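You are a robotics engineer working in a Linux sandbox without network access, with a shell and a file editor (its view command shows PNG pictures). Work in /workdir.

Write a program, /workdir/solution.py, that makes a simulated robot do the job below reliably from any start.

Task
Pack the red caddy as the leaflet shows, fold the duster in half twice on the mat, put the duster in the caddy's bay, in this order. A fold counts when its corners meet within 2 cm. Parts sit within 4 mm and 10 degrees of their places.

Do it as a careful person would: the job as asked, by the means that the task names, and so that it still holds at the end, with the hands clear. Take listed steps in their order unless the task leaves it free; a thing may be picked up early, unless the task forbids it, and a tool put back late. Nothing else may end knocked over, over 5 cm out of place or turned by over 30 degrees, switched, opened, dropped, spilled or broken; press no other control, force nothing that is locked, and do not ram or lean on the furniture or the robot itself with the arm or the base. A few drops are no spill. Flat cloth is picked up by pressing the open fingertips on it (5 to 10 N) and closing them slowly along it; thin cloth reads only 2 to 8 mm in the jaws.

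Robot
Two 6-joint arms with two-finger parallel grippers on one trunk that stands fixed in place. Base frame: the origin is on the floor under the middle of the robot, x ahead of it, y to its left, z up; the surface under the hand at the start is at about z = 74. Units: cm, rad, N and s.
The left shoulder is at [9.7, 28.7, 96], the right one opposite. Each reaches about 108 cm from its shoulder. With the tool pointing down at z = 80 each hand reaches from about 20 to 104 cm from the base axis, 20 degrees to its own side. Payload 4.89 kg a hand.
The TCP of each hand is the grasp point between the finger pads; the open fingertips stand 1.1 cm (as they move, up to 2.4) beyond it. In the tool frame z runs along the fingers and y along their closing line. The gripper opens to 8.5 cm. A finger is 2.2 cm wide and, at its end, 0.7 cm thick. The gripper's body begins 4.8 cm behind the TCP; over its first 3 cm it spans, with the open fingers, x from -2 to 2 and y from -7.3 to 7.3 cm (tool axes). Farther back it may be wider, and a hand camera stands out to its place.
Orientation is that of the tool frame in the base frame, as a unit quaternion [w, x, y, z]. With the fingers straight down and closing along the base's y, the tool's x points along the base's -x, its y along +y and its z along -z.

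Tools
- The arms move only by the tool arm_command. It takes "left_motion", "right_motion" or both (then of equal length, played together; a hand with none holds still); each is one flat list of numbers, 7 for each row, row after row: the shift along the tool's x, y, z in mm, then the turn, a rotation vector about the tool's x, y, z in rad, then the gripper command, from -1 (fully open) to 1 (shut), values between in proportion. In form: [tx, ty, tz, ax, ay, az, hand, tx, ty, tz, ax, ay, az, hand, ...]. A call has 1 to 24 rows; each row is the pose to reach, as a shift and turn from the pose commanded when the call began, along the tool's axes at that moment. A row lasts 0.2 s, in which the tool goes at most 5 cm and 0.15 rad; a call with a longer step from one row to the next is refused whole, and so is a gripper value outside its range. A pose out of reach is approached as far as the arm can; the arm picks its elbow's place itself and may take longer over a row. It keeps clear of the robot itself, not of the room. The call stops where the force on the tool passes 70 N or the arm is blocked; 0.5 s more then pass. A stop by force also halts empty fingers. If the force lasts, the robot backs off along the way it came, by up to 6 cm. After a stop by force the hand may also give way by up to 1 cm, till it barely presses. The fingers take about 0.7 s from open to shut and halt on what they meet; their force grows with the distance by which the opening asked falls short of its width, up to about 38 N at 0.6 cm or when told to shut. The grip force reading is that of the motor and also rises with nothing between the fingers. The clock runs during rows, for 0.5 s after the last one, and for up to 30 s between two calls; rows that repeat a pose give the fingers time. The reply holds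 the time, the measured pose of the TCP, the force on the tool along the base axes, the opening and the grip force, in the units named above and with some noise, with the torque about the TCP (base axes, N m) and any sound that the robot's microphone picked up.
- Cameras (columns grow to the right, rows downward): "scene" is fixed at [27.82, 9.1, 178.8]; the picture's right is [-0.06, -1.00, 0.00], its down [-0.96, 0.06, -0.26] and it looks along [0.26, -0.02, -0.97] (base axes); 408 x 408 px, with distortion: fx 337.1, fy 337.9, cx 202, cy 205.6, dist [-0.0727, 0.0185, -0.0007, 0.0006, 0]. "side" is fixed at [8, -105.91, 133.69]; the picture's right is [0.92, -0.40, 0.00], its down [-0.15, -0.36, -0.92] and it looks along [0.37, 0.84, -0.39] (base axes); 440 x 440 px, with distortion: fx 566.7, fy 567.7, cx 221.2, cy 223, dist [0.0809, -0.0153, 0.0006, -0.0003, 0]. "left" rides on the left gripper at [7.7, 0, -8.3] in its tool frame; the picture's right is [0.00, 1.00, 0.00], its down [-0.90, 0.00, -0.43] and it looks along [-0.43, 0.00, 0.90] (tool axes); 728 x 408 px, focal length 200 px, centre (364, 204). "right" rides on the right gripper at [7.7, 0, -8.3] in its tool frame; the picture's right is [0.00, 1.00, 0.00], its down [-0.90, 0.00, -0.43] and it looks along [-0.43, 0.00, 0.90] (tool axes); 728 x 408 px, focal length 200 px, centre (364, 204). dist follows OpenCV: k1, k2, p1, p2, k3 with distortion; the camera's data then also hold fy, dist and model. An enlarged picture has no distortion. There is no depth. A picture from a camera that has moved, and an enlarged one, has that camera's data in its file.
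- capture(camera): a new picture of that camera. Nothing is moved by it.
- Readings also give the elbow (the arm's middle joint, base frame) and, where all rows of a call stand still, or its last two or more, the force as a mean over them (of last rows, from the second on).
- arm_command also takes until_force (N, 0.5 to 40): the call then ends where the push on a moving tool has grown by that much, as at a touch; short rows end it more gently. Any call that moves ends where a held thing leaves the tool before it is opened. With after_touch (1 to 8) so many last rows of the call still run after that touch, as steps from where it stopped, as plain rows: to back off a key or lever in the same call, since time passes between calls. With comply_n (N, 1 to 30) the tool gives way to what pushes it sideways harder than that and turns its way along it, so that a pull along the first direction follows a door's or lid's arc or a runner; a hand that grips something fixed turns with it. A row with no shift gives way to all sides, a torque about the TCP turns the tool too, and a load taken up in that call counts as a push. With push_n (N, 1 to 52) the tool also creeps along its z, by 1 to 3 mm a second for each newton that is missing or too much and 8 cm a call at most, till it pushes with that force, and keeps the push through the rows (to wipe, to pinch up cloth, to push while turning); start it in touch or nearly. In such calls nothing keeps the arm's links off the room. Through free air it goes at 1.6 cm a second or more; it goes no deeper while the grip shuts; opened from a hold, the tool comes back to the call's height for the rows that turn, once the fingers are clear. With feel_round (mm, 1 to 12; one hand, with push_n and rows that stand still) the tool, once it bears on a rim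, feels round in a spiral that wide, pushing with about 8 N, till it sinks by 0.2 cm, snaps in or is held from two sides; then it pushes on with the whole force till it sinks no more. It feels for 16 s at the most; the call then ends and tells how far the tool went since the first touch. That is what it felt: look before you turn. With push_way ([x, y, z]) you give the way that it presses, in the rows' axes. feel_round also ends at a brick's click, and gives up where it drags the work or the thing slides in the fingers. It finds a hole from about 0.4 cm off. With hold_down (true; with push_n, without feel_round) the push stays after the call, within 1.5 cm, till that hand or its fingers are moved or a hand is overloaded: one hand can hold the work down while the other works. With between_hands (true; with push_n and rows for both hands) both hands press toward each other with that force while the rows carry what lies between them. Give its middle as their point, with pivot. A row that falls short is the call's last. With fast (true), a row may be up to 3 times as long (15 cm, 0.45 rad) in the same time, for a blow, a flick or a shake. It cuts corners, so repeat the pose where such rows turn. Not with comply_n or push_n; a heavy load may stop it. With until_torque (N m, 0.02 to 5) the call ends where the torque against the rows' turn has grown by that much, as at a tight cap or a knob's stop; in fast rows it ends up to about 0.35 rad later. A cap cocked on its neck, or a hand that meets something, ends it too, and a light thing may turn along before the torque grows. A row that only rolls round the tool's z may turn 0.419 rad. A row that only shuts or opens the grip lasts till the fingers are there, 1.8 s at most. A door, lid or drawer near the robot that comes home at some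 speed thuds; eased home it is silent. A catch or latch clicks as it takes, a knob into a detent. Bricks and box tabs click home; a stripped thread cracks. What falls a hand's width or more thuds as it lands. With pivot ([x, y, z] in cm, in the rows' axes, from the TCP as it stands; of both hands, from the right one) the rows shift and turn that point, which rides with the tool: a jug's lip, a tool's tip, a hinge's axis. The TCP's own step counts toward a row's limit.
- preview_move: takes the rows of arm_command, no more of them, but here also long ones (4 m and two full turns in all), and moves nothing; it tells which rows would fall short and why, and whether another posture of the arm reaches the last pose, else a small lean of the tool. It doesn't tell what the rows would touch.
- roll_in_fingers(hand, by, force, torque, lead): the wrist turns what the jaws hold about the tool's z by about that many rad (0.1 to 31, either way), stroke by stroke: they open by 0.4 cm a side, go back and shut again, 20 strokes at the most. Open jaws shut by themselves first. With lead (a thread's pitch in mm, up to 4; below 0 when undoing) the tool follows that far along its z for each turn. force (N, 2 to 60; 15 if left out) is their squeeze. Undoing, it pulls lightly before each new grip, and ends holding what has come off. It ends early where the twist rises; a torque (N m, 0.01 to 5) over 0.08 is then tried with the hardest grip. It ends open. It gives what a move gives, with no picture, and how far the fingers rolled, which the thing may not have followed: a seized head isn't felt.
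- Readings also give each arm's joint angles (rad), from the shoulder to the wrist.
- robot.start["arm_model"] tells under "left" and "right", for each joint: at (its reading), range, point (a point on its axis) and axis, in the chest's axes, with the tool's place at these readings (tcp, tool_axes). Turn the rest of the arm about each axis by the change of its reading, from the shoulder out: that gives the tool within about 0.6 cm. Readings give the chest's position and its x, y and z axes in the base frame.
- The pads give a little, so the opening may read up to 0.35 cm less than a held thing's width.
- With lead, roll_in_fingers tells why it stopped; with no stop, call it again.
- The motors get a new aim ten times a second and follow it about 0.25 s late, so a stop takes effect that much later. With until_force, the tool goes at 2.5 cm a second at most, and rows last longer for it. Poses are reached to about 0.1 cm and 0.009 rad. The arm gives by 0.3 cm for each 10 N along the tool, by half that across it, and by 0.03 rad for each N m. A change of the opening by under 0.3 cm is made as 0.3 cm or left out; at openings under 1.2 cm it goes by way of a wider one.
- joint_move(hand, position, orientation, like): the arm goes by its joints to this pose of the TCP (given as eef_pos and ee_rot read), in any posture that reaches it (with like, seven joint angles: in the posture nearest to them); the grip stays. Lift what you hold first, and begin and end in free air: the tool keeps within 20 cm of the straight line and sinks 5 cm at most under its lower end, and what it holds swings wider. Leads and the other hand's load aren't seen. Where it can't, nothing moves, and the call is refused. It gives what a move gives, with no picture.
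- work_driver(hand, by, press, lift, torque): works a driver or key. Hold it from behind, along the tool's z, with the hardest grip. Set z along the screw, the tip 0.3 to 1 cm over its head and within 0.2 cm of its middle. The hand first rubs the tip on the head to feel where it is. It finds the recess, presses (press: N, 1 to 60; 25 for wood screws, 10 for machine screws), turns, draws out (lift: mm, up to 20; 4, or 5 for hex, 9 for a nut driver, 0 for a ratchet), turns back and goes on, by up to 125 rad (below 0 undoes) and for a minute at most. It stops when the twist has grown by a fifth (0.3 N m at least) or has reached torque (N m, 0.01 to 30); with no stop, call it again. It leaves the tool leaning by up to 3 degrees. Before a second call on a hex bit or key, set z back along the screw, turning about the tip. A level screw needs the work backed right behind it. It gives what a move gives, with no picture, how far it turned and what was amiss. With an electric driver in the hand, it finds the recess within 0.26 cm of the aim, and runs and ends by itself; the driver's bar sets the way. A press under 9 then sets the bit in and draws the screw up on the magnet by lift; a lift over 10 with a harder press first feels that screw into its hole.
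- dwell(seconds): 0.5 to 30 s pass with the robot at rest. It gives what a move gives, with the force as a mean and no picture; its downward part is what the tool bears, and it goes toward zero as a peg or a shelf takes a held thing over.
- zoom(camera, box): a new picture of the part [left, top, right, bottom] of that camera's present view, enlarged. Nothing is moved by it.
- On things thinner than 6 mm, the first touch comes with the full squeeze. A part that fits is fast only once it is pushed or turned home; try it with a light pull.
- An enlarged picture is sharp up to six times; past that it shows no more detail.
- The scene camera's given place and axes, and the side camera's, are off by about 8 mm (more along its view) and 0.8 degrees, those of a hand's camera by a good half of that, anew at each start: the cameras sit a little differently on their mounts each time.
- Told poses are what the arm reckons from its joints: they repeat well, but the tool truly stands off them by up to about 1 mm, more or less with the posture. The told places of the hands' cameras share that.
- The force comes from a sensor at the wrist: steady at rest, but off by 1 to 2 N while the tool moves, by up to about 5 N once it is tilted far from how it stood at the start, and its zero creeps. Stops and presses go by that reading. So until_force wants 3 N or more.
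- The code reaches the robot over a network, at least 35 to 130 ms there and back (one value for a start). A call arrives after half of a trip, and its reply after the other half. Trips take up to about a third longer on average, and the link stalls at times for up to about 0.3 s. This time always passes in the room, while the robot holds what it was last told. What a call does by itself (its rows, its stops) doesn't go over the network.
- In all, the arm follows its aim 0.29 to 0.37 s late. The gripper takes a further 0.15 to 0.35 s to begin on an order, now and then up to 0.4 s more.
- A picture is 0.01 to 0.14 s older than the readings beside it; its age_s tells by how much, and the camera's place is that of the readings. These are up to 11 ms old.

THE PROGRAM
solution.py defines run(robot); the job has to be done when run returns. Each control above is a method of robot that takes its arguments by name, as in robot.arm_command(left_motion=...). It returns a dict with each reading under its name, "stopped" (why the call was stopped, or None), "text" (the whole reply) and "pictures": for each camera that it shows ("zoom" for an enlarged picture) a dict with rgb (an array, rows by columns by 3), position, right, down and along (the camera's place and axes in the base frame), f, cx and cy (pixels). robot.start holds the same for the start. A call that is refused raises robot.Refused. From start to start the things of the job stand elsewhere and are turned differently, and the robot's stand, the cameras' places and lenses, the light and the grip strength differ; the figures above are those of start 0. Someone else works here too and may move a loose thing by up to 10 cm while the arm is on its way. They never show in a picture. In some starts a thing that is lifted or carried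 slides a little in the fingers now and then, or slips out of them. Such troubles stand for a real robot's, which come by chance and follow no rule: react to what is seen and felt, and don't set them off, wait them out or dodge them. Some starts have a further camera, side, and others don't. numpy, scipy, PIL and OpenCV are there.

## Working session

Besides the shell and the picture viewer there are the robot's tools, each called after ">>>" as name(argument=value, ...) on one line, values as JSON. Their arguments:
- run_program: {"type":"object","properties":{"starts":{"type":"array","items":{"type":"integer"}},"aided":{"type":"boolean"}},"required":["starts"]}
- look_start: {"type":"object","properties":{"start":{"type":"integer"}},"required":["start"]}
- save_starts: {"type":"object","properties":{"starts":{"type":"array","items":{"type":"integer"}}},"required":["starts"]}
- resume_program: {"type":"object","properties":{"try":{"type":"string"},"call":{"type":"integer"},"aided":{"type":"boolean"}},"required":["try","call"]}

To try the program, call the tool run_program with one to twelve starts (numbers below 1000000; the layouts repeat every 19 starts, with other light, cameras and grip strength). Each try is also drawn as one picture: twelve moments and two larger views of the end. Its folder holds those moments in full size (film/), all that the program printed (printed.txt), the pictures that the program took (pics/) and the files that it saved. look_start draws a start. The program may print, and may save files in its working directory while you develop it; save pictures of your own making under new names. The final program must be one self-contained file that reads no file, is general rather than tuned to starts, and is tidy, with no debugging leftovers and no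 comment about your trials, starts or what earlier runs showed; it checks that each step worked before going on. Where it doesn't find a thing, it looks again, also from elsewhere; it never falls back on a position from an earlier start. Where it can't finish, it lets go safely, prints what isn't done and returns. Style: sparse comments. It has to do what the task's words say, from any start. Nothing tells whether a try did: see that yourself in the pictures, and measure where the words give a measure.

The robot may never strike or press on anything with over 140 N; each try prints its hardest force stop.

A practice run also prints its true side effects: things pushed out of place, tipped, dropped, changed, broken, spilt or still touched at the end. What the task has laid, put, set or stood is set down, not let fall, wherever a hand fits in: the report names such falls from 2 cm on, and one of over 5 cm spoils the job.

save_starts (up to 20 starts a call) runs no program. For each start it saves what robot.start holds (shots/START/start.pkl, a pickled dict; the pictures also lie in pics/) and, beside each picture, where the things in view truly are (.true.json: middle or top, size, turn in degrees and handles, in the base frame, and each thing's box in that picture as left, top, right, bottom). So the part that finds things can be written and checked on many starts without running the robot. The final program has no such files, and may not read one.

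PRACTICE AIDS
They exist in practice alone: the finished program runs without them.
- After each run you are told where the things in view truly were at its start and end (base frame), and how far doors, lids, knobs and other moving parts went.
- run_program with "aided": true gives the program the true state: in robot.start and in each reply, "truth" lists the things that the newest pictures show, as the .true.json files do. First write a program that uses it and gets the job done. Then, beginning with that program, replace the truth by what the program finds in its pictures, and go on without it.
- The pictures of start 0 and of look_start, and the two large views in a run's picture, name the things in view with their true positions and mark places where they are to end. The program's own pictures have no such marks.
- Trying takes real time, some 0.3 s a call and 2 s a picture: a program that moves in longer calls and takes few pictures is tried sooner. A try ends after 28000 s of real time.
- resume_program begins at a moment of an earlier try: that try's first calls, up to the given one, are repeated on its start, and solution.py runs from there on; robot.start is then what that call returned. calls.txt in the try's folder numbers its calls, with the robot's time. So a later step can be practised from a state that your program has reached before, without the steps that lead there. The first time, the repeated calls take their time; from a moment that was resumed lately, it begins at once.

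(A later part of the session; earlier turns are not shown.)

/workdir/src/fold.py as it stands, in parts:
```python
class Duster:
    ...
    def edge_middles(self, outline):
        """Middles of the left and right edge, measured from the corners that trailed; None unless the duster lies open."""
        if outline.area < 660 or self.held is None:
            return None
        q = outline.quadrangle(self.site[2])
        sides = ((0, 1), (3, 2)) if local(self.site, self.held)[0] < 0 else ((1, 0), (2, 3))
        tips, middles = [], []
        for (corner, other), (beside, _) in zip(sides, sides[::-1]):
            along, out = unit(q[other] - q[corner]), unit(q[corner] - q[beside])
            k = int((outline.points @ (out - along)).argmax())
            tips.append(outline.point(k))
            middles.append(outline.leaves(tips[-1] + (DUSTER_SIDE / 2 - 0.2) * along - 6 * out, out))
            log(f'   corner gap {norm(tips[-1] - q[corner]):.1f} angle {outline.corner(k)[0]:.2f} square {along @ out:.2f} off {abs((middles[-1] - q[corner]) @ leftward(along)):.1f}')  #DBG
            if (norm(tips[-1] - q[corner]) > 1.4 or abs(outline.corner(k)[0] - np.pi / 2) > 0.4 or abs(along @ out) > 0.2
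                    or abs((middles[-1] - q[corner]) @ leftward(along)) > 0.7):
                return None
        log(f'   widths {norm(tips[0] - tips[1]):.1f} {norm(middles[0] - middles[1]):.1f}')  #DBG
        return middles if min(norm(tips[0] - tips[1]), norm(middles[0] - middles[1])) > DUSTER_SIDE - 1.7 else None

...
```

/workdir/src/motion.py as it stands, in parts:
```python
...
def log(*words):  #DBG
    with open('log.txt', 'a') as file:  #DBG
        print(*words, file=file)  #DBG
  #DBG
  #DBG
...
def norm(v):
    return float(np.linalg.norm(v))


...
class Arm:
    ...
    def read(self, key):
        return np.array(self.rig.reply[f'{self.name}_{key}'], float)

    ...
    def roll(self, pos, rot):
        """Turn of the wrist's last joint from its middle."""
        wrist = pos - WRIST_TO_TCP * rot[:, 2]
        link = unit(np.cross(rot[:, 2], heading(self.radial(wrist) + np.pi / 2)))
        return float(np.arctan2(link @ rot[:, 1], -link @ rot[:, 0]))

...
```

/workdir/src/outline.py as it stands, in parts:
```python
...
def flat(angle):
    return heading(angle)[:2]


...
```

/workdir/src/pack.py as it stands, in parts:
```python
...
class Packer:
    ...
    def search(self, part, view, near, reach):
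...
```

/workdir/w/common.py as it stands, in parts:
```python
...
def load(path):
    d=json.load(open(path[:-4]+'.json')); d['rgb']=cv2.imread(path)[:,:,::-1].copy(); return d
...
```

View /workdir/runs/081_start23/film.png

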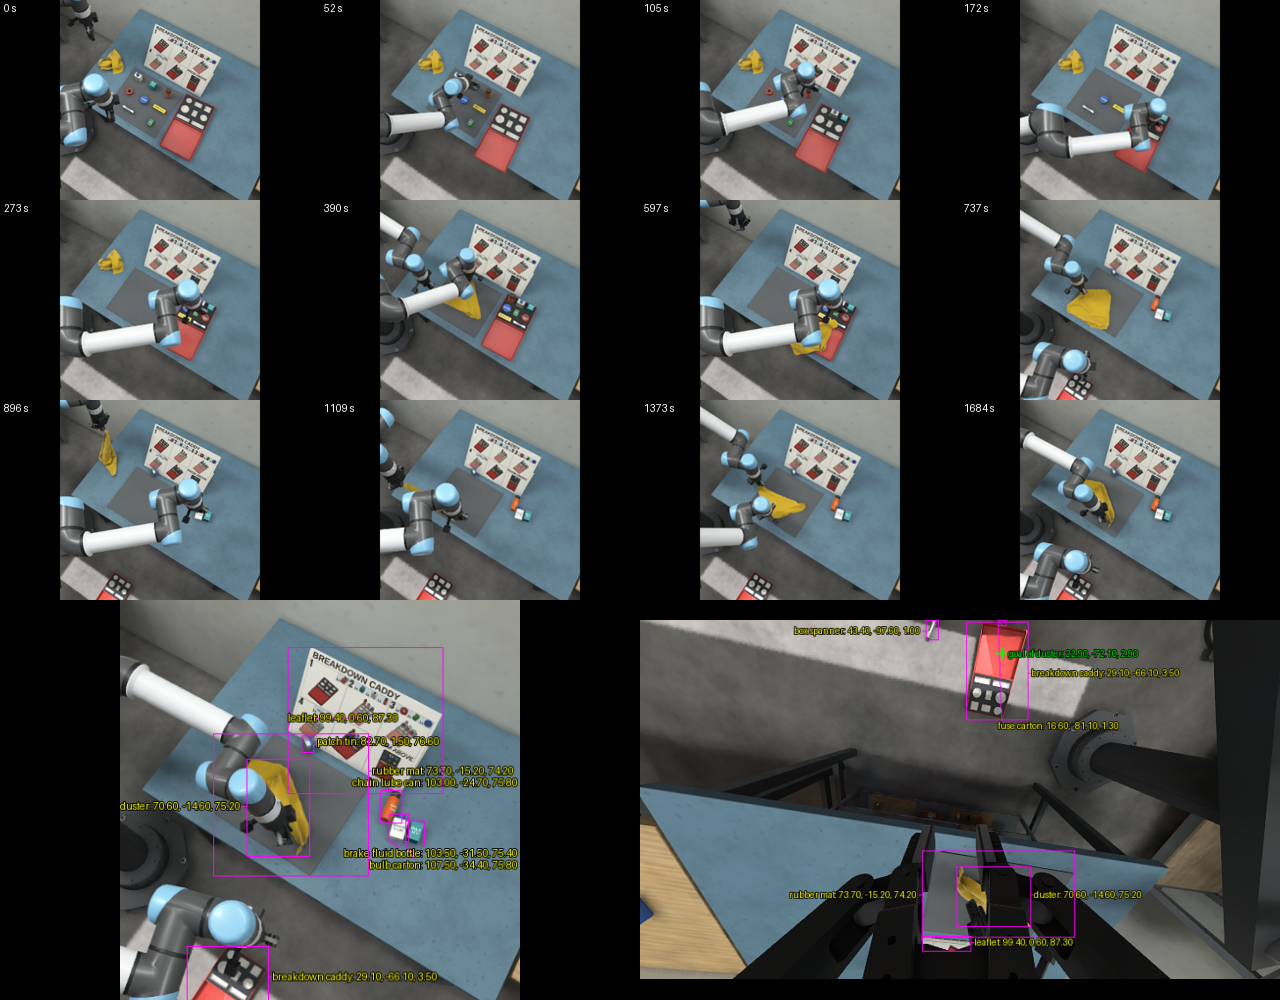

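```bash
cd /workdir && grep -A22 "^MISS" runs/081_start23/log.txt | cut -c1-150; for s in 33 36; do echo == $s; sed -E 's/ t [0-9.]+ \[\[.*\]\] ([0-9.]+) \[.*/ open \1/; s/ \[\(.*//; s/ \[\]//' runs/081_start$s/log.txt | grep -A400 "^PACKED" | tr -d '\n' | sed 's/round/\nr/g; s/   */ /g; s/pinch //g; s/corner gap/g/g; s/angle/a/g; s/square/s/g' | cut -c1-200; done
```

```text
MISS R L
FAIL fold_again
round 1 area 398 t 557.1 [[83.6, -14.4, 75.0], [61.4, -27.4, 74.1], [63.1, -27.3, 74.6], [82.5, -11.0, 75.9]] 0.51 [1.8, 3.7, 24.2, 25.4, 25.7, 26.8]
  kite
   pinch left 0.0 3.2 1.1 w 0.29 []
   pinch right 0.0 3.2 1.1 w 0.16 [(1, [-0.8, -0.0, 0.6]), (2, [-2.2, 1.6, 2.3])]
   taut 31.5 way -1 [0.29, 0.12]
   LOST
   STOP stopped in row 6 (left hand): the held thing left the tool; the comman
round 2 area 364 t 601.1 [[86.2, -51.0, 75.7], [99.8, -38.1, 77.3], [86.6, -48.3, 75.3], [72.1, -48.7, 72.6]] 0.44 [2.8, 14.6, 14.8, 16.8, 18.8, 30.0]
  fetch
   pinch right 0.0 5.5 2.2 w 0.56 []
round 3 area 242 t 629.0 [[68.2, -11.6, 74.6], [76.4, -7.2, 75.5], [78.0, -22.4, 74.6], [74.4, -17.5, 77.5]] 0.32 [6.7, 9.0, 9.3, 10.7, 14.6, 15.3]
  single
   pinch left 0.0 3.2 1.1 w 0.16 [(1, [2.8, -1.1, 1.5])]
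round 4 area 302 t 655.4 [[61.5, -15.9, 74.6], [72.8, -24.8, 76.5], [70.0, -10.1, 74.9], [69.0, -0.1, 74.6]] 0.4 [10.1, 10.3, 14.5, 15.0, 17.5, 25.1]
  single
   pinch left 0.0 3.2 1.1 w 0.2 [(3, [-0.1, 0.1, 0.1])]
round 5 area 536 t 681.4 [[66.0, -9.9, 74.6], [66.9, 4.2, 75.4], [54.0, -14.3, 74.6], [72.1, -29.1, 76.0]] 0.69 [12.8, 14.2, 20.2, 22.6, 23.4, 33.7]
  edge
   pinch right 0.0 3.2 1.1 w 0.23 [(2, [-0.6, -0.1, -0.3])]
   pinch left 0.0 3.2 1.1 w 0.16 []
   taut 26.7 way -1 [0.16, 0.23]
== 33
PACKED 259.4
r 1 area 209 open 0.28 fetch left 0.0 5.5 2.2 w 0.64
r 2 area 202 open 0.27 single right 0.0 3.2 1.1 w 0.2
r 3 area 249 open 0.33 single left 0.0 3.2 1.1 w 0.16
r 4 area 281 open 0.38 single left 0.0 3.2 1.1 w 0.28
r 5 area 268 open 0.36 single left 0.0 3.2 1.1 w 0.24
r 6 area 344 open 0.46 kite right 0.0 3.2 1.1 w 0.24 left 0.0 3.2 1.1 w 0.2 taut 32.7 way 1 [0.2, 0.24]
r 7 area 377 open 0.5 tria slid 4.5 open 0.57 left 0.0 3.2 1.1 w 0.28 right 0.0 3.2 1.1 w 0.0 right 1.6 3.4 1.1 w 0.12 right 0.0 5.5 2.2 w 0.0 right 1.6 5.5 2.8 w 0.8 taut 24.3 way -1 [0.28, 0.84]
r 8 area 629 open 0.82 edge right 0.0 3.2 1.1 w 0.2 left 0.0 3.2 1.1 w 0.24 taut 25.0 way 1 [0.24, 0.2]
r 9 area 689 open 0.89 g 1.3 a 1.61 s -0.16 off 0.0 g 2.0 a 1.96 s 0.25 off 0.1 edge STOP stopped in row 2 (left hand): the held thing left the tool; the comman left 0.0 3.2 1.1 w 0.0 left 1.6 3.4 1.1
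r 10 area 742 open 0.96 g 1.5 a 2.01 s -0.00 off 0.0 edge left 0.0 3.2 1.1 w 0.24 right 0.0 3.2 1.1 w 0.24 taut 24.7 way 1 [0.2, 0.2]
r 11 area 676 open 0.88 g 0.4 a 1.66 s 0.06 off 0.1 g 1.8 a 2.01 s -0.03 off 0.1 edge left 0.0 3.2 1.1 w 0.28 right 0.0 3.2 1.1 w 0.32 taut 23.9 way -1 [0.28, 0.32]
r 12 area 692 open 0.89 g 1.5 a 1.96 s -0.00 off 0.0 single right 0.0 3.2 1.1 w 0.24
r 13 area 420 open 0.56 kite STOP stopped in row 2 (left hand): the held thing left the tool; the comman left 0.0 3.2 1.1 w 0.0 left 1.6 3.4 1.1 w 0.24 right 0.0 3.2 1.1 w 0.24 taut 32.7 way -1 [0.24,
r 14 area 361 open 0.49 tria slid 3.3 open 0.58 right 0.0 3.2 1.1 w 0.28 STOP stopped in row 2 (left hand): the held thing left the tool; the comman left 0.0 3.2 1.1 w 0.0 left 1.6 3.4 1.1 w 0.24 taut
r 15 area 725 open 0.94 g 2.1 a 2.17 s 0.02 off 0.1 edge left 0.0 3.2 1.1 w 0.28 right 0.0 3.2 1.1 w 0.2 taut 22.6 way -1 [0.28, 0.2]
r 16 area 723 open 0.93 g 0.4 a 1.55 s -0.02 off 0.0 g 1.5 a 2.20 s 0.03 off 0.1 edge left 0.0 3.2 1.1 w 0.16 right 0.0 3.2 1.1 w 0.28 taut 24.5 way 1 [0.16, 0.28]
r 17 area 747 open 0.96 g 1.8 a 1.99 s 0.00 off 0.0 edge left 0.0 3.2 1.1 w 0.28 right 0.0 3.2 1.1 w 0.2 taut 24.5 way -1 [0.28, 0.2]
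r 18 area 712 open 0.93 g 0.8 a 1.65 s -0.07 off 0.0 g 1.5 a 2.13 s 0.05 off 0.0 edge left 0.0 3.2 1.1 w 0.2 right 0.0 3.2 1.1 w 0.28 taut 23.5 way 1 [0.2, 0.28]
r 19 area 745 open 0.97 g 2.0 a 2.10 s 0.02 off 0.0 edge left 0.0 3.2 1.1 w 0.28 right 0.0 3.2 1.1 w 0.24 taut 24.1 way -1 [0.28, 0.2]
r 20 area 696 open 0.9 g 1.2 a 1.70 s -0.11 off 0.1 g 1.6 a 2.18 s 0.05 off 0.1 edge left 0.0 3.2 1.1 w 0.2 right 0.0 3.2 1.1 w 0.28 taut 23.3 way 1 [0.2, 0.28]
r 21 area 751 open 0.97 g 1.7 a 1.98 s 0.02 off 0.0 edge left 0.0 3.2 1.1 w 0.28 right 0.0 3.2 1.1 w 0.2 taut 23.7 way -1 [0.28, 0.2]
r 22 area 692 open 0.91 g 1.5 a 1.68 s -0.14 off 0.3 edge left 0.0 3.2 1.1 w 0.2 right 0.0 3.2 1.1 w 0.24 taut 23.7 way 1 [0.2, 0.24]
r 23 area 747 open 0.96 g 2.1 a 2.16 s 0.02 off 0.0 edge left 0.0 3.2 1.1 w 0.28 right 0.0 3.2 1.1 w 0.2 taut 24.8 way -1 [0.28, 0.2]
r 24 area 721 open 0.94 g 1.0 a 1.70 s -0.08 off 0.0 g 1.6 a 2.19 s 0.04 off 0.0 single left 0.0 3.2 1.1 w 0.2FAILED the duster could not be spread out
== 36
PACKED 229.7
r 1 area 219 open 0.3 fetch left 0.0 5.5 2.2 w 0.38
r 2 area 315 open 0.41 single left 0.0 3.2 1.1 w 0.0 left 1.6 3.4 1.1 w 0.21
r 3 area 315 open 0.41 single left 0.0 3.2 1.1 w 0.32
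r 4 area 346 open 0.44 single left 0.0 3.2 1.1 w 0.17
r 5 area 249 open 0.33 kite right 0.0 3.2 1.1 w 0.0 right 1.6 3.4 1.1 w 0.28 left 0.0 3.2 1.1 w 0.17 taut 32.7 way -1 [0.17, 0.24]
r 6 area 189 open 0.26 kite right 0.0 3.2 1.1 w 0.0 right 1.6 3.4 1.1 w 0.28 left 0.0 3.2 1.1 w 0.21 taut 32.7 way -1 [0.21, 0.28]
r 7 area 188 open 0.26 kite right 0.0 3.2 1.1 w 0.0 right 1.6 3.4 1.1 w 0.32 left 0.0 3.2 1.1 w 0.28 taut 32.7 way -1 [0.28, 0.32]
r 8 area 270 open 0.37 kite right 0.0 3.2 1.1 w 0.0 right 1.6 3.4 1.1 w 0.28 left 0.0 3.2 1.1 w 0.28 taut 32.7 way -1 [0.28, 0.28]
r 9 area 264 open 0.36 kite right 0.0 3.2 1.1 w 0.0 right 1.6 3.4 1.1 w 0.28 left 0.0 3.2 1.1 w 0.28 taut 32.7 way -1 [0.28, 0.28]
r 10 area 266 open 0.36 kite right 0.0 3.2 1.1 w 0.21 left 0.0 3.2 1.1 w 0.0 left 1.6 3.4 1.1 w 0.0 left 0.0 5.5 2.2 w 0.17 taut 32.7 way -1 [0.17, 0.21]
r 11 area 290 open 0.38 tria slid 3.4 open 0.49 right 0.0 3.2 1.1 w 0.17 left 0.0 3.2 1.1 w 0.17 taut 26.3 way 1 [0.1, 0.17] LOST STOP stopped in row 7 (right hand): the held thing left the tool; the 
r 12 area 140 open 0.2 fetch left 0.0 5.5 2.2 w 0.24
r 13 area 293 open 0.39 kite left 0.0 3.2 1.1 w 0.24 right 0.0 3.2 1.1 w 0.17 taut 32.7 way -1 [0.24, 0.17]
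r 14 area 303 open 0.4 kite right 0.0 3.2 1.1 w 0.17 left 0.0 3.2 1.1 w 0.21 taut 32.7 way -1 [0.21, 0.17]
r 15 area 315 open 0.41 kite right 0.0 3.2 1.1 w 0.21 left 0.0 3.2 1.1 w 0.17 taut 32.7 way -1 [0.17, 0.21]
r 16 area 319 open 0.42 kite right 0.0 3.2 1.1 w 0.17 left 0.0 3.2 1.1 w 0.21 taut 32.7 way -1 [0.21, 0.17]
r 17 area 307 open 0.41 kite right 0.0 3.2 1.1 w 0.21 left 0.0 3.2 1.1 w 0.28 taut 32.7 way -1 [0.28, 0.21]
r 18 area 308 open 0.41 kite right 0.0 3.2 1.1 w 0.21 left 0.0 3.2 1.1 w 0.17 taut 32.7 way -1 [0.17, 0.21]
r 19 area 301 open 0.4 kite right 0.0 3.2 1.1 w 0.17 left 0.0 3.2 1.1 w 0.21 taut 32.7 way -1 [0.21, 0.17]
r 20 area 315 open 0.42 kite right 0.0 3.2 1.1 w 0.17 left 0.0 3.2 1.1 w 0.17 taut 32.7 way -1 [0.21, 0.17]
r 21 area 314 open 0.42 kite right 0.0 3.2 1.1 w 0.17 left 0.0 3.2 1.1 w 0.21 taut 32.7 way -1 [0.21, 0.17]
r 22 area 310 open 0.41 kite right 0.0 3.2 1.1 w 0.17 left 0.0 3.2 1.1 w 0.21 taut 32.7 way -1 [0.21, 0.17]
r 23 area 316 open 0.42 kite right 0.0 3.2 1.1 w 0.24 left 0.0 3.2 1.1 w 0.21 taut 32.7 way -1 [0.21, 0.24]
r 24 area 316 open 0.42 single left 0.0 3.2 1.1 w 0.21FAILED the duster could not be spread out
```

```bash
cd /workdir && for d in $(ls -d runs/0[3-6]*); do l=$(grep -h -i "FOLD2\|^folded\|^end\|^laid2" $d/log.txt 2>/dev/null | tail -1 | cut -c1-120); [ -n "$l" ] && echo "${d#runs/} $l"; done; cat w/fold_ridge.py | sed -n '/def fold_again/,/def put_in_bay/p'; python3 - <<'E'
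import cv2,pickle,numpy as np,glob
ims=[]
for d in sorted(glob.glob('runs/081_*')):
    try: R=pickle.load(open(d+'/rec.pkl','rb'))
    except Exception: continue
    ims+=[cv2.resize(cv2.imdecode(r['pic']['png'],1)[...,::-1],(200,200),interpolation=cv2.INTER_AREA) for r in R if r['tag']=='end']
n=7; ims+=[0*ims[0]]*(-len(ims)%n)
cv2.imwrite('w/a.png',np.vstack([np.hstack(ims[i:i+n]) for i in range(0,len(ims),n)]))
E
```

```text
034_start7 fold2 198 t294 Ba(6.9,5.7,0.1) Bb(6.5,5.5,0.4) Ta(3.2,6.4,0.1) Tb(6.1,5.1,0.8) 3.8
036_start7 fold2 186 t263 Ba(2.2,8.8,0.3) Bb(4.9,9.5,0.1) Ta(1.3,10.4,0.1) Tb(4.2,9.0,0.3) 3.7
037_start7 fold2 202 t274 Ba(7.6,5.7,0.1) Bb(7.4,5.6,0.4) Ta(6.4,6.3,0.1) Tb(5.6,5.6,0.8) 2.1
038_start7 fold2 172 t273 Ba(8.6,-0.1,0.1) Bb(11.2,1.2,0.2) Ta(5.2,-2.5,1.0) Tb(8.1,2.6,0.1) 7.1
039_start7 fold2 169 t275 Ba(6.1,4.9,0.1) Bb(6.2,5.2,0.3) Ta(0.4,2.3,0.1) Tb(4.7,4.4,0.5) 6.5
040_start7 fold2 193 t255 Ba(-0.4,-5.1,2.3) Bb(13.9,5.5,0.1) Ta(10.3,4.5,2.0) Tb(12.4,5.9,0.2) [1.5, 3.0]
041_start7 fold2 195 t271 Ba(6.6,5.4,0.1) Bb(6.4,6.9,0.1) Ta(6.3,4.2,0.1) Tb(4.8,5.9,0.4) 2.7
042_start7 fold2 193 t283 Ba(7.4,5.5,0.1) Bb(7.8,5.8,0.2) Ta(6.2,4.2,0.5) Tb(6.9,4.8,0.8) 2.3
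044_start7 fold2 199 t278 Ba(6.2,5.8,0.2) Bb(6.6,6.2,0.4) Ta(5.6,5.9,0.1) Tb(5.6,5.2,0.6) 1.5
047_start13 FOLD2 202 t592 Ba(6.2,6.2,0.1) Bb(5.9,6.9,0.1) Ta(4.5,2.7,0.4) Tb(4.6,5.7,1.4) 4.5
048_start13 FOLD2 229 t571 Ba(7.8,-3.7,0.1) Bb(9.5,-7.6,0.1) Ta(4.5,2.7,0.4) Tb(6.4,5.4,0.8) [3.4, 4.3]
049_start13 FOLD2 179 t576 Ba(6.6,6.1,0.1) Bb(9.5,3.3,0.1) Ta(3.9,3.0,0.5) Tb(8.1,3.4,0.7) 5.6
050_start13 FOLD2 198 t579 Ba(7.8,6.0,0.1) Bb(7.8,5.9,0.3) Ta(5.2,3.1,0.4) Tb(6.6,5.4,1.2) 3.9
051_start13 FOLD2 191 t578 Ba(7.5,6.2,0.1) Bb(7.6,5.9,0.2) Ta(5.6,3.5,0.6) Tb(7.1,4.7,1.6) 3.4
052_start13 FOLD2 194 t571 Ba(7.4,6.7,0.1) Bb(7.8,5.4,0.5) Ta(6.2,4.5,0.8) Tb(7.5,4.7,2.0) 2.8
053_start13 FOLD2 208 t641 Ba(-13.4,6.9,1.0) Bb(13.1,7.6,0.1) Ta(2.6,7.6,1.0) Tb(1.1,12.5,0.1) [5.3, 10.5]
054_start13 FOLD2 180 t621 Ba(6.6,11.6,0.4) Bb(7.6,10.2,1.2) Ta(6.7,9.7,1.1) Tb(5.8,10.3,1.3) 2.0
055_start13 FOLD2 215 t575 Ba(-2.8,-4.2,0.3) Bb(12.9,7.8,0.1) Ta(3.4,1.4,0.2) Tb(2.3,7.6,2.0) [6.6, 8.3]
056_start13 FOLD2 193 t579 Ba(2.5,8.0,0.1) Bb(3.5,7.0,0.6) Ta(3.4,6.1,0.3) Tb(3.4,6.8,1.4) 2.1
057_start13 FOLD2 190 t713 Ba(1.8,2.5,0.1) Bb(2.5,6.5,0.1) Ta(6.9,-1.8,0.1) Tb(4.9,6.9,1.3) 9.4
058_start13 FOLD2 334 t628 Ba(-13.8,5.3,0.3) Bb(13.3,7.5,0.1) Ta(-13.4,3.9,0.3) Tb(12.7,7.4,0.7) [0.9, 1.5]
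059_start13 end t668 Ba(-11.1,9.0,0.7) Bb(11.9,8.8,0.1) Ta(-6.4,11.2,0.1) Tb(3.5,11.5,0.5) [5.2, 8.9]
060_start13 end t708 Ba(-9.8,10.5,0.1) Bb(9.4,10.8,0.1) Ta(-9.9,10.6,0.1) Tb(9.3,11.2,0.7) [0.2, 0.7]
061_start13 FOLD2 213 t621 Ba(10.8,0.9,0.1) Bb(12.3,1.1,0.1) Ta(7.7,4.7,0.9) Tb(12.1,2.6,1.9) 5.9
064_start13 FOLD2 193 t568 Ba(7.7,6.7,0.1) Bb(7.8,5.7,0.2) Ta(5.7,3.8,0.5) Tb(7.4,5.1,1.3) 3.6
065_start13 FOLD2 200 t563 Ba(14.6,7.9,1.6) Bb(13.5,7.7,0.1) Ta(15.7,7.4,1.0) Tb(13.6,7.8,0.2) 2.4
066_start13 FOLD2 198 t569 Ba(11.2,8.7,1.0) Bb(13.4,7.6,0.1) Ta(12.9,7.4,2.0) Tb(14.0,7.5,0.7) 3.0
067_start13 FOLD2 195 t566 Ba(3.1,4.5,2.0) Bb(13.5,7.7,0.1) Ta(15.1,6.7,1.1) Tb(14.1,7.6,0.1) [0.6, 1.6]
068_start13 FOLD2 217 t573 Ba(13.3,9.6,0.8) Bb(13.6,7.1,0.1) Ta(14.2,7.0,1.0) Tb(12.3,7.5,0.2) 2.8
    def fold_again(self, outline):
        hands, (left, right) = self.hands, self.arms
        middle, way, onward = outline.frame(bearing(self.first_way))
        hem, crease = outline.leaves(middle, -way), outline.leaves(middle, way)

        def aim(arm, edge, inset, lean):
            out = arm.side * way
            return hands.aim(arm, edge - out * (inset + 1.1 * np.cos(lean)), bearing(onward), 5.6, out, lean=lean)

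        # The top layer is pushed back so that the fingers gather the lower one, which lifts both alike.
        if not (aim(right, hem, 0, 0) and aim(right, hem, 0, 0.4) and aim(left, crease, 0.2, 0.35)):
            return False
        hands.touch({right: aim(right, hem, 0, 0)})
        pressed = right.pos - 0.1 * UP
        right.follow(dict(pos=pressed), dict(pos=pressed + at(2.2 * way, 0), step=0.5), dict(count=1))
        hands.hover({left: aim(left, crease, 0.2, 0.35), right: aim(right, hem, 0, 0.4)}, 3)
        seen = self.hem_seen(hem, way)
        self.job.show(f'   pushed hem {None if seen is None else round((seen - hem) @ way, 2)} clear {self.rig.clearance((left.pos, left.rot), (right.pos, right.rot)):.1f}')  #DBG
        if seen is None:
            return False
        hands.touch({left: aim(left, crease, 0.2, 0.35), right: aim(right, seen, 0.25, 0.4)}, 3)
        hands.gather(self.arms, press=0.25)
        eased = right.pos + 0.35 * UP
        right.follow(dict(pos=eased), dict(width=2.2), dict(pos=eased - at(0.6 * way, 0), step=0.4), dict(count=2))
        right.move(width=0)
        self.job.show(f'   gripped {[a.opening for a in self.arms]}')  #DBG
        if not hands.holding(self.arms):
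            hands.release(self.arms)
            return False
        return hands.lay_doubled(onward)

    def put_in_bay(self, outline, high=4.2):
```

View /workdir/w/a.png

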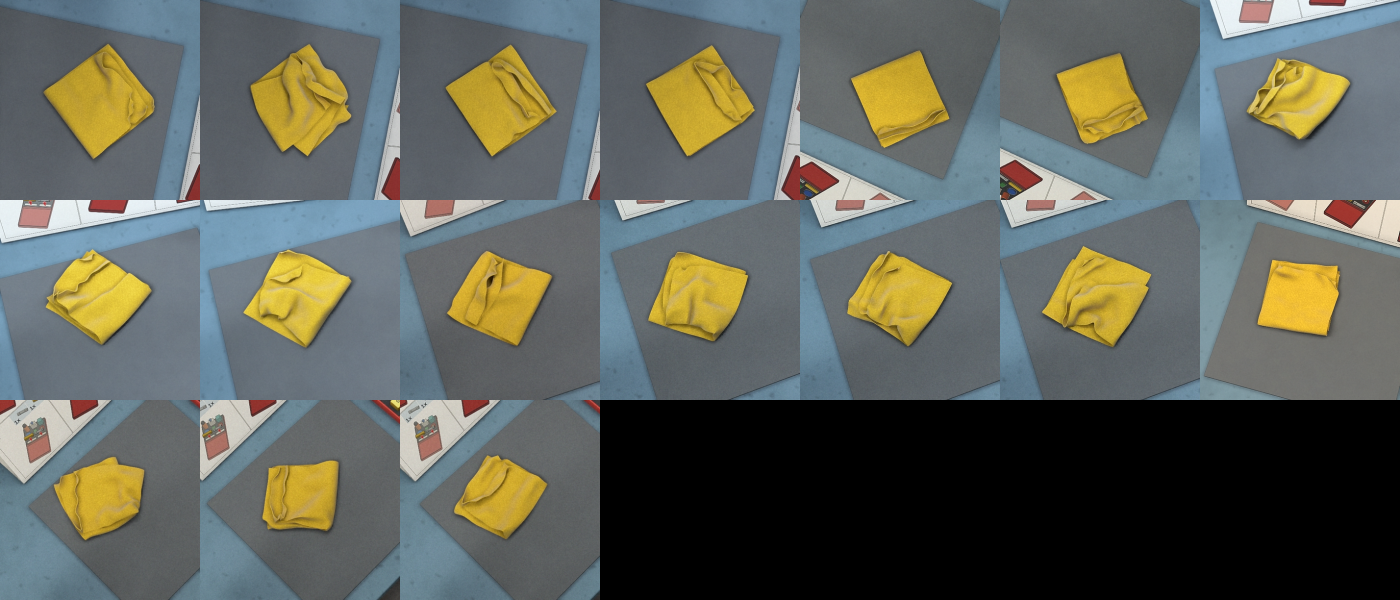

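```bash
cd /workdir && python3 - <<'E'
import re,glob,numpy as np
for d in sorted(glob.glob('runs/081_*')):
    L=open(d+'/log.txt').read().split('\n'); mid=None
    for l in L:
        if l.startswith('middles'): mid=[float(x) for x in re.findall(r'-?\d+\.\d+',l)]
        if l.startswith('   hang') or l.startswith('FOLD1'):
            c={n:np.array(eval(v)) for n,v in re.findall(r'([TB][ab])(\([^)]*\))',l)}
            if not c: continue
            if l.startswith('   hang'): h=c; continue
            f=lambda v:'(%4.1f %4.1f)'%tuple(v[:2])
            print(d[-2:],'held %2d'%mid[4],'T-B len a %4.1f b %4.1f'%(mid[2]-mid[3],mid[0]-mid[1]),'| hang dz a %4.1f b %4.1f dx a %4.1f b %4.1f'%((h['Ba']-h['Ta'])[2],(h['Bb']-h['Tb'])[2],(h['Ta']-h['Ba'])[0],(h['Tb']-h['Bb'])[0]),'z %.1f'%np.mean([v[2] for v in h.values()]),'| end a',f(c['Ta']-c['Ba']),'b',f(c['Tb']-c['Bb']),'wT %.1f wB %.1f'%((c['Tb']-c['Ta'])[0],(c['Bb']-c['Ba'])[0]))
E
```

```text
19 held -1 T-B len a  1.2 b -0.8 | hang dz a  0.8 b -1.5 dx a -0.9 b -0.4 z 5.1 | end a (-1.6  1.2) b (-0.7  1.9) wT 25.4 wB 24.5
19 held -1 T-B len a  1.2 b  0.9 | hang dz a  0.5 b  2.7 dx a  0.0 b  0.0 z 4.7 | end a ( 0.3  0.8) b (-0.2  2.7) wT 25.9 wB 26.4
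19 held -1 T-B len a  1.0 b  2.3 | hang dz a  0.7 b  1.6 dx a -1.6 b -1.9 z 5.6 | end a (-1.8  1.6) b (-2.0  1.6) wT 26.2 wB 26.4
19 held  1 T-B len a  0.7 b -0.6 | hang dz a  1.6 b -1.3 dx a -1.2 b -0.1 z 5.6 | end a (-2.5  1.7) b (-0.8 -2.0) wT 26.7 wB 25.0
20 held  1 T-B len a -1.9 b -2.3 | hang dz a -2.6 b -5.2 dx a  2.2 b  2.1 z 6.1 | end a ( 2.1 -3.0) b ( 2.0 -4.5) wT 26.5 wB 26.6
20 held -1 T-B len a  1.2 b  0.4 | hang dz a  0.9 b  0.5 dx a -1.6 b -1.2 z 5.5 | end a (-0.9  0.7) b (-0.8  1.3) wT 26.7 wB 26.6
20 held  1 T-B len a -1.5 b -1.5 | hang dz a -1.0 b  0.2 dx a  1.2 b  0.2 z 6.0 | end a ( 0.8 -0.5) b (-0.4 -0.1) wT 25.6 wB 26.8
21 held -1 T-B len a  1.5 b  2.0 | hang dz a  0.4 b  1.3 dx a  1.2 b  1.1 z 5.7 | end a ( 0.5  0.9) b ( 1.6  3.3) wT 26.3 wB 25.2
21 held  1 T-B len a -2.0 b -2.0 | hang dz a -1.0 b -1.9 dx a -2.8 b -1.9 z 5.8 | end a (-2.6 -1.6) b (-1.7 -1.8) wT 26.1 wB 25.2
21 held  1 T-B len a -2.1 b -4.1 | hang dz a -1.4 b -0.9 dx a  2.6 b  0.5 z 5.3 | end a ( 3.2 -0.9) b ( 1.4 -2.9) wT 25.4 wB 27.2
21 held -1 T-B len a  2.7 b  2.1 | hang dz a  0.1 b -0.9 dx a -2.8 b -0.2 z 5.8 | end a (-2.5  1.2) b (-0.4 -0.8) wT 26.9 wB 24.8
23 held -1 T-B len a  0.8 b  4.3 | hang dz a  1.1 b  1.6 dx a  1.1 b  2.7 z 5.3 | end a ( 1.4  1.4) b ( 2.0  1.1) wT 26.4 wB 25.8
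24 held -1 T-B len a  2.2 b  0.0 | hang dz a -0.5 b  0.3 dx a  1.5 b  1.5 z 4.8 | end a ( 1.3 -0.7) b ( 2.1  0.3) wT 24.9 wB 24.1
24 held -1 T-B len a  0.2 b  2.9 | hang dz a  0.5 b  5.8 dx a -4.0 b -3.3 z 5.1 | end a (-4.0  1.9) b (-3.4  5.9) wT 26.5 wB 25.9
24 held -1 T-B len a  0.9 b  2.9 | hang dz a  0.9 b -0.1 dx a -2.1 b -0.7 z 5.6 | end a (-1.7  0.8) b (-0.7 -0.4) wT 26.6 wB 25.6
25 held -1 T-B len a  1.5 b  1.9 | hang dz a -0.5 b  0.7 dx a  1.4 b  1.5 z 5.3 | end a ( 1.5 -0.9) b ( 1.0  1.0) wT 25.4 wB 25.9
25 held -1 T-B len a  2.2 b  1.4 | hang dz a  1.3 b  1.1 dx a -1.0 b -1.4 z 5.5 | end a (-1.3  2.2) b (-1.3  1.2) wT 26.1 wB 26.1
25 held  1 T-B len a -1.1 b -2.3 | hang dz a -0.1 b -1.4 dx a -0.5 b -2.5 z 5.8 | end a (-0.8  0.2) b (-2.4 -1.1) wT 25.3 wB 26.9
25 held  1 T-B len a -0.5 b -0.7 | hang dz a -0.3 b  0.0 dx a  2.4 b  1.3 z 5.7 | end a ( 2.2 -0.1) b ( 1.2  0.5) wT 25.6 wB 26.6
28 held -1 T-B len a  1.1 b  1.0 | hang dz a  1.2 b  0.1 dx a -2.1 b -0.7 z 5.9 | end a (-2.1  1.9) b (-0.7  0.3) wT 26.5 wB 25.1
35 held -1 T-B len a -0.2 b  1.0 | hang dz a  0.1 b -0.5 dx a  0.0 b -0.1 z 5.1 | end a (-0.3  0.2) b (-0.1  0.3) wT 27.3 wB 27.1
35 held -1 T-B len a  1.4 b  3.6 | hang dz a  0.7 b -0.5 dx a  1.9 b  2.1 z 5.3 | end a ( 1.5  0.8) b ( 1.6 -0.5) wT 26.7 wB 26.6
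35 held  1 T-B len a -2.1 b -2.6 | hang dz a -2.7 b -2.9 dx a  2.7 b  1.2 z 5.1 | end a ( 3.1 -2.8) b ( 0.9 -2.9) wT 24.9 wB 27.1
35 held -1 T-B len a  6.5 b  2.3 | hang dz a  0.2 b  0.7 dx a -0.8 b -1.0 z 5.2 | end a (-0.4 -0.7) b (-1.6  0.7) wT 25.5 wB 26.7
```

```bash
cd /workdir && python3 - <<'E'
import re,glob,pickle,numpy as np
for d in sorted(glob.glob('runs/081_*')):
    L=open(d+'/log.txt').read().split('\n')
    try: R=pickle.load(open(d+'/rec.pkl','rb'))
    except Exception: continue
    for l in L:
        if l.startswith('round'): flat=np.array(eval(re.search(r'\[\[.*\]\]',l)[0])); ar=l.split()[3]
        if l.startswith('middles'): mid=[float(x) for x in re.findall(r'-?\d+\.\d+',l)]
        if l.startswith('   hang') or l.startswith('FOLD1'):
            c={n:np.array(eval(v)) for n,v in re.findall(r'([TB][ab])(\([^)]*\))',l)}
            if not c: continue
            if l.startswith('   hang'): h=c; continue
            t=float(re.search(r' t(\d+)',l)[1]); r=[r for r in R if 'names' in r and 0<r['t']-t<20]
            if not r: continue
            ix={n:i for i,n in r[0]['names'].items()}; f={n:flat[i,:2] for n,i in ix.items()}
            u=f['Tb']+f['Bb']-f['Ta']-f['Ba']; u/=np.linalg.norm(u)
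            print(d[-2:],ar,'held %2d'%mid[4],'Ta',ix['Ta'],'Tb',ix['Tb'],'shear %4.1f'%((f['Ta']+f['Tb']-f['Ba']-f['Bb'])@u/2),'dx %4.1f'%((h['Ta']-h['Ba']+h['Tb']-h['Bb'])[0]/2),'dz %4.1f %4.1f'%((h['Ba']-h['Ta'])[2],(h['Bb']-h['Tb'])[2]),'diag02 %.1f diag13 %.1f'%(np.linalg.norm(flat[0]-flat[2]),np.linalg.norm(flat[1]-flat[3])),'sides',np.linalg.norm(flat-np.roll(flat,1,0),axis=1).round(1))
E
```

```text
19 752 held -1 Ta 0 Tb 1 shear -1.1 dx -0.7 dz  0.8 -1.5 diag02 37.3 diag13 35.7 sides [26.2 26.2 25.8 25. ]
19 745 held -1 Ta 1 Tb 0 shear  0.6 dx  0.0 dz  0.5  2.7 diag02 36.9 diag13 36.1 sides [25.6 25.2 26.5 25.9]
19 751 held -1 Ta 0 Tb 3 shear -1.3 dx -1.8 dz  0.7  1.6 diag02 37.9 diag13 36.0 sides [26.4 25.9 26.6 25.6]
19 716 held  1 Ta 0 Tb 3 shear -2.6 dx -0.7 dz  1.6 -1.3 diag02 38.2 diag13 34.6 sides [25.5 25.2 26.2 26.2]
20 724 held  1 Ta 1 Tb 0 shear  1.1 dx  2.2 dz -2.6 -5.2 diag02 36.7 diag13 35.0 sides [24.2 25.6 25.1 26.5]
20 748 held -1 Ta 0 Tb 3 shear -1.2 dx -1.4 dz  0.9  0.5 diag02 37.9 diag13 36.2 sides [26.3 26.  25.8 26.8]
20 743 held  1 Ta 3 Tb 0 shear  1.2 dx  0.7 dz -1.0  0.2 diag02 37.6 diag13 35.9 sides [25.2 25.9 27.3 25.4]
21 733 held -1 Ta 3 Tb 0 shear  2.0 dx  1.1 dz  0.4  1.3 diag02 38.3 diag13 35.4 sides [27.1 25.  26.4 25.9]
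21 713 held  1 Ta 0 Tb 3 shear -3.0 dx -2.4 dz -1.0 -1.9 diag02 37.9 diag13 33.7 sides [25.5 24.7 24.8 26.5]
21 704 held  1 Ta 3 Tb 0 shear  0.4 dx  1.5 dz -1.4 -0.9 diag02 35.5 diag13 34.9 sides [24.  22.9 27.5 25.4]
21 726 held -1 Ta 2 Tb 3 shear -2.2 dx -1.5 dz  0.1 -0.9 diag02 36.8 diag13 33.7 sides [25.1 23.5 24.4 26.9]
23 728 held -1 Ta 1 Tb 0 shear  3.5 dx  1.9 dz  1.1  1.6 diag02 38.1 diag13 33.1 sides [23.6 26.5 26.8 24.3]
24 736 held -1 Ta 1 Tb 0 shear  2.1 dx  1.5 dz -0.5  0.3 diag02 38.9 diag13 35.9 sides [27.1 26.4 25.5 27. ]
24 703 held -1 Ta 0 Tb 3 shear -1.8 dx -3.6 dz  0.5  5.8 diag02 37.3 diag13 34.6 sides [27.2 26.7 25.4 22.7]
24 714 held -1 Ta 0 Tb 3 shear -1.8 dx -1.4 dz  0.9 -0.1 diag02 37.1 diag13 34.6 sides [27.1 26.  24.3 24.1]
25 719 held -1 Ta 3 Tb 2 shear  3.8 dx  1.5 dz -0.5  0.7 diag02 38.6 diag13 33.1 sides [25.3 25.7 24.5 26.1]
25 755 held -1 Ta 2 Tb 1 shear -0.9 dx -1.2 dz  1.3  1.1 diag02 37.4 diag13 36.1 sides [25.8 25.8 26.6 25.7]
25 722 held  1 Ta 0 Tb 1 shear -2.9 dx -1.5 dz -0.1 -1.4 diag02 37.8 diag13 33.8 sides [26.1 24.5 24.5 26.4]
25 764 held  1 Ta 1 Tb 2 shear  1.6 dx  1.8 dz -0.3  0.0 diag02 38.4 diag13 36.1 sides [26.9 26.4 26.  26.1]
28 754 held -1 Ta 0 Tb 3 shear -1.3 dx -1.4 dz  1.2  0.1 diag02 37.8 diag13 35.9 sides [27.1 25.7 25.1 26.6]
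35 748 held -1 Ta 0 Tb 3 shear  1.6 dx -0.0 dz  0.1 -0.5 diag02 35.8 diag13 38.1 sides [25.3 26.4 26.3 26.4]
35 672 held -1 Ta 3 Tb 2 shear  3.0 dx  2.0 dz  0.7 -0.5 diag02 37.6 diag13 33.3 sides [25.4 25.1 23.4 26.7]
35 747 held  1 Ta 3 Tb 0 shear  2.0 dx  2.0 dz -2.7 -2.9 diag02 37.5 diag13 34.6 sides [25.3 24.6 26.6 25.5]
35 681 held -1 Ta 0 Tb 1 shear -4.8 dx -0.9 dz  0.2  0.7 diag02 35.9 diag13 28.4 sides [17.4 26.1 24.1 24.2]
```

```bash
cd /workdir && ls runs/044_start7 | tr '\n' ' '; for r in 037_start7 041_start7 042_start7 044_start7; do echo "== $r"; tail -7 runs/$r/log.txt | cut -c1-130; done; for r in 049 054 056 064; do echo "== $r"; tail -6 runs/${r}_start13/log.txt | cut -c1-130; done; sed -n 1,51p src/e9.py | cut -c1-200 | grep -v "job.keep" | head -40
```

```text
calls.txt film film.png log.txt pics printed.txt rec.pkl solution.py == 037_start7
   touch right zt 0.05
touched t249 Ba(-13.8,5.7,0.1) Bb(13.9,5.8,0.1) Ta(-13.6,6.2,0.4) Tb(12.0,5.4,0.4) [0.6, 1.9]
   gather [('right', 0.31, np.float64(5.8)), ('left', 0.29, np.float64(5.7))] 257.5
H t258 Ba(-12.5,6.3,0.2) Bb(11.9,5.7,0.1) Ta(-12.4,6.6,0.4) Tb(10.5,5.2,0.3) [0.4, 1.5]
hang 0.31 t261 Ba(-1.8,5.2,3.5) Bb(1.4,5.1,3.9) Ta(-4.0,6.0,4.7) Tb(1.0,5.2,6.2) 5.6
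   laid [0.29, 0.31] t268 Ba(7.6,5.7,0.1) Bb(7.4,5.6,0.4) Ta(6.4,6.3,0.1) Tb(5.6,5.6,0.8) 2.1
fold2 202 t274 Ba(7.6,5.7,0.1) Bb(7.4,5.6,0.4) Ta(6.4,6.3,0.1) Tb(5.6,5.6,0.8) 2.1
== 041_start7
   touch right zt 0.14
touched t249 Ba(-13.8,5.7,0.2) Bb(13.9,5.8,0.1) Ta(-13.4,6.4,0.4) Tb(11.9,5.4,0.4) [0.8, 2.0]
   gather [('right', 0.31, np.float64(6.1)), ('left', 0.23, np.float64(6.5))] 254.9
H t255 Ba(-11.1,6.4,0.2) Bb(10.9,6.9,0.3) Ta(-11.4,6.0,0.3) Tb(9.3,5.7,0.3) [0.5, 2.0]
hang 0.31 16.2 t258 Ba(-2.3,5.7,4.9) Bb(1.3,6.0,5.1) Ta(-4.1,4.4,5.3) Tb(1.1,4.8,6.7) 5.7
   laid [0.23, 0.31] t265 Ba(6.7,5.4,0.1) Bb(6.6,6.9,0.1) Ta(6.3,4.2,0.1) Tb(5.0,5.9,0.4) 2.7
fold2 195 t271 Ba(6.6,5.4,0.1) Bb(6.4,6.9,0.1) Ta(6.3,4.2,0.1) Tb(4.8,5.9,0.4) 2.7
== 042_start7
   touch right zt 0.18
touched t248 Ba(-13.8,5.7,0.1) Bb(13.9,5.8,0.1) Ta(-13.7,6.2,0.4) Tb(12.1,5.3,0.4) [0.6, 1.9]
   gather [('right', 0.29, np.float64(3.1)), ('left', 0.81, np.float64(6.4))] 266.7
H t267 Ba(-12.3,6.1,0.2) Bb(12.5,5.9,0.1) Ta(-12.4,5.7,0.4) Tb(11.0,5.2,0.3) [0.4, 1.7]
hang 0.29 16.5 t270 Ba(-1.9,5.3,3.5) Bb(2.0,6.1,3.8) Ta(-4.2,4.9,4.7) Tb(1.4,4.9,5.1) 6.3
   laid [0.23, 0.29] t277 Ba(7.4,5.5,0.1) Bb(7.8,5.8,0.2) Ta(6.1,4.1,0.5) Tb(6.9,4.8,0.8) 2.4
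fold2 193 t283 Ba(7.4,5.5,0.1) Bb(7.8,5.8,0.2) Ta(6.2,4.2,0.5) Tb(6.9,4.8,0.8) 2.3
== 044_start7
regrip 0.31 t260 Ba(-11.1,6.4,0.2) Bb(10.7,6.7,0.2) Ta(-11.2,6.4,0.3) Tb(9.8,5.2,0.3) [0.2, 1.7]
hang 0.31 16.7 t264 Ba(-1.9,6.2,5.5) Bb(1.8,6.4,5.5) Ta(-2.3,6.2,5.9) Tb(1.2,5.3,6.8) 4.2
   laid [0.23, 0.31] t271 Ba(6.2,5.8,0.2) Bb(6.7,6.2,0.4) Ta(5.6,5.9,0.1) Tb(5.6,5.2,0.6) 1.5
fold2 199 t278 Ba(6.2,5.8,0.2) Bb(6.6,6.2,0.4) Ta(5.6,5.9,0.1) Tb(5.6,5.2,0.6) 1.5
   touch right zt 0.24
   gather [('right', 0.47, np.float64(7.9))] 289.6
bay t302 Ba(6.9,6.5,0.0) Bb(7.4,6.3,0.4) Ta(6.2,6.8,0.0) Tb(5.8,5.6,0.6) 1.8
== 049
hem 0.3
 gathered [0.95, 0.88] t552 Ba(-12.1,7.4,0.5) Bb(13.3,6.8,0.1) Ta(-11.5,5.4,0.4) Tb(11.2,6.7,0.7) [2.1, 2.1]
 regripped 0.31 t560 Ba(-11.8,7.6,0.3) Bb(13.3,6.5,0.1) Ta(-11.2,5.3,0.3) Tb(11.2,6.6,0.6) [2.1, 2.3]
   hang t565 Ba(9.7,5.9,4.6) Bb(14.4,2.4,2.2) Ta(11.2,2.9,6.0) Tb(14.6,2.7,3.9) 6.3
   laid [0.27, 0.27] t569 Ba(6.7,6.2,0.1) Bb(9.5,3.3,0.1) Ta(3.9,3.0,0.4) Tb(8.1,3.3,0.7) 5.6
FOLD2 179 t576 Ba(6.6,6.1,0.1) Bb(9.5,3.3,0.1) Ta(3.9,3.0,0.5) Tb(8.1,3.4,0.7) 5.6
== 054
 touched t598 Ba(-14.2,6.4,0.2) Bb(13.3,7.6,0.1) Ta(-13.4,5.5,0.3) Tb(12.5,7.4,0.8) [1.1, 1.2]
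 gathered [5.2, 0.27] t605 Ba(-13.3,7.2,0.2) Bb(11.1,9.0,0.1) Ta(-12.8,6.0,0.3) Tb(10.5,8.9,0.7) [0.9, 1.3]
 gathered [0.0, 0.27] t609 Ba(-13.2,7.1,0.2) Bb(11.1,9.0,0.1) Ta(-12.8,6.0,0.3) Tb(10.5,8.9,0.7) [0.9, 1.2]
   hang t610 Ba(-12.2,7.8,0.2) Bb(11.0,9.1,0.1) Ta(-11.7,6.6,0.3) Tb(9.7,9.1,0.6) [1.2, 1.4]
   laid [0.0, 0.2] t617 Ba(6.5,11.6,0.4) Bb(7.5,10.2,1.3) Ta(6.6,9.7,1.1) Tb(5.5,10.3,1.2) 2.0
FOLD2 180 t621 Ba(6.6,11.6,0.4) Bb(7.6,10.2,1.2) Ta(6.7,9.7,1.1) Tb(5.8,10.3,1.3) 2.0
== 056
pushed t551 Ba(-14.3,6.4,0.1) Bb(13.3,7.6,0.1) Ta(-13.6,5.9,0.3) Tb(12.7,8.0,0.7) [0.8, 0.9]
hem 0.25
 gathered 0.31 t562 Ba(-13.3,7.1,0.1) Bb(11.7,8.5,0.1) Ta(-12.7,6.6,0.3) Tb(11.4,8.7,0.7) [0.7, 0.8]
   hang tilt 0.08 tip [13.5  0.9] t567 Ba(12.4,9.4,10.6) Bb(13.2,8.4,10.1) Ta(12.4,7.1,10.5) Tb(14.7,8.3,10.6) 2.6
   laid 0.27 t572 Ba(2.5,8.0,0.1) Bb(3.5,7.0,0.6) Ta(3.3,6.2,0.2) Tb(3.4,6.8,1.4) 2.0
FOLD2 193 t579 Ba(2.5,8.0,0.1) Bb(3.5,7.0,0.6) Ta(3.4,6.1,0.3) Tb(3.4,6.8,1.4) 2.1
== 064
  back t581 Ba(7.6,4.8,0.1) Bb(7.8,5.7,1.4) Ta(6.0,4.2,0.9) Tb(7.3,4.9,2.4) 2.4
  ploughed 2.5 t592 Ba(7.5,4.0,0.1) Bb(7.7,4.0,1.5) Ta(5.7,3.9,1.3) Tb(7.1,4.2,3.2) 3.1
  back t594 Ba(7.6,4.5,0.1) Bb(7.8,5.4,1.3) Ta(5.7,4.2,1.4) Tb(7.3,4.6,2.7) 2.6
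pressed t603 Ba(7.6,4.5,0.1) Bb(8.1,5.7,0.6) Ta(6.1,4.7,0.7) Tb(7.5,4.8,1.7) 2.2
   carry 1.16
BAY 184 t635 Ba(6.8,7.1,0.0) Bb(6.4,6.2,0.5) Ta(5.4,5.2,0.3) Tb(5.0,5.9,1.2) 2.5

def tidy(job,d,o,ix,names,stagger,rounds=4):
    L,R=d.arms; hands=d.hands; way,on=d.first_way,d.second_way
    q=o.quadrangle(bearing(way)); spots={R:Spot(q[1],bearing(way-on)),L:Spot(q[2],bearing(on+way))}; end={R:'a',L:'b'}
    for k in range(rounds+1):
        c=job.corners()[:,:2]; err={a:c[ix['B'+e]]+stagger*way+a.side*0.2*on-c[ix['T'+e]] for a,e in end.items()}
        if (k and max(map(norm,err.values()))<1.2) or max(map(norm,err.values()))>6.5 or k==rounds: break
        hands.slide({a:(c[ix['T'+e]]+2.5*flat(spots[a].inward),err[a]) for a,e in end.items()}); job.show(' slid')
def fold2(job,d,outline,inset=0.25,lean=0.4,width=5.6,cwidth=5.6,regrip=None,press=0.25,order='both',cinset=0.2,clean=0.35):
    hands=d.hands; left,right=d.arms
    middle, way, onward = outline.frame(bearing(d.first_way))
    hem, crease = outline.leaves(middle, -way), outline.leaves(middle, way)
    def aim(arm, edge, inset, lean):
        out = arm.side * way
        return hands.aim(arm, edge - out * (inset + 1.1 * np.cos(lean)), bearing(onward), width if arm is right else cwidth, out, lean=lean)
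    hands.hover({left: aim(left, crease, cinset, clean), right: aim(right, hem, 0, lean)}, 3)
    seen = d.hem_seen(hem, way); log('hem',round((seen-hem)@way,2))
    hands.touch({left: aim(left, crease, cinset, clean), right: aim(right, seen, inset, lean)}, 3)
    for arms in {'HC':([right],[left]),'CH':([left],[right]),'both':(d.arms,)}[order]:
        hands.gather(arms, press=press); job.show(f' gathered {[a.opening for a in d.arms]}'); 
    pic('gathered')
    if regrip:
        eased = right.pos + regrip[0] * UP
        right.follow(dict(pos=eased), dict(width=regrip[1]), dict(pos=eased - at(regrip[2] * way, 0), step=0.4), dict(count=2))
        right.move(width=0); job.show(f' regripped {right.opening}'); pic('regripped')
    hands.lay_doubled(onward)
def run(robot):
    job=from_truth(robot); job.hand_camera.fix=np.array(FIX); d=Duster(job); way,on=d.first_way,d.second_way
    d.hands.park()
    job.scene.fix=calibrate_on_mat([job.scene.close_up(place(job.mat,block((0,0),(22,24),74,76))).picture],job.mat)
    ix={n:i for i,n in NAMES.items()}; job.frame=(d.site[:2],-on,-way,NAMES); job.show('start')
    o=d.look(); tidy(job,d,o,ix,NAMES,STAGGER); o=d.look(); job.show(f'TIDY {o.area:.0f}')
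    m,w,on2=o.frame(bearing(way)); L,R=d.arms; hands=d.hands
    def creasepic(tag):
        hands.hover({L:hands.aim(L,o.leaves(m,w)+1.0*w,bearing(on2),8.0,w,lean=0.5)},3); L.move(hold=1)
    if IRON:
        creasepic('touched')
        for s in (-10.3,-3.5,3.5,10.3):
            hands.touch({L:hands.aim(L,o.leaves(m+s*on2,w)-IRON*w,bearing(on2),3.0,w)},3); L.follow(dict(pos=L.pos-0.3*UP),dict(count=3))
        L.move(L.pos+3*UP); job.show('ironed'); creasepic('touched'); o=d.look()
```

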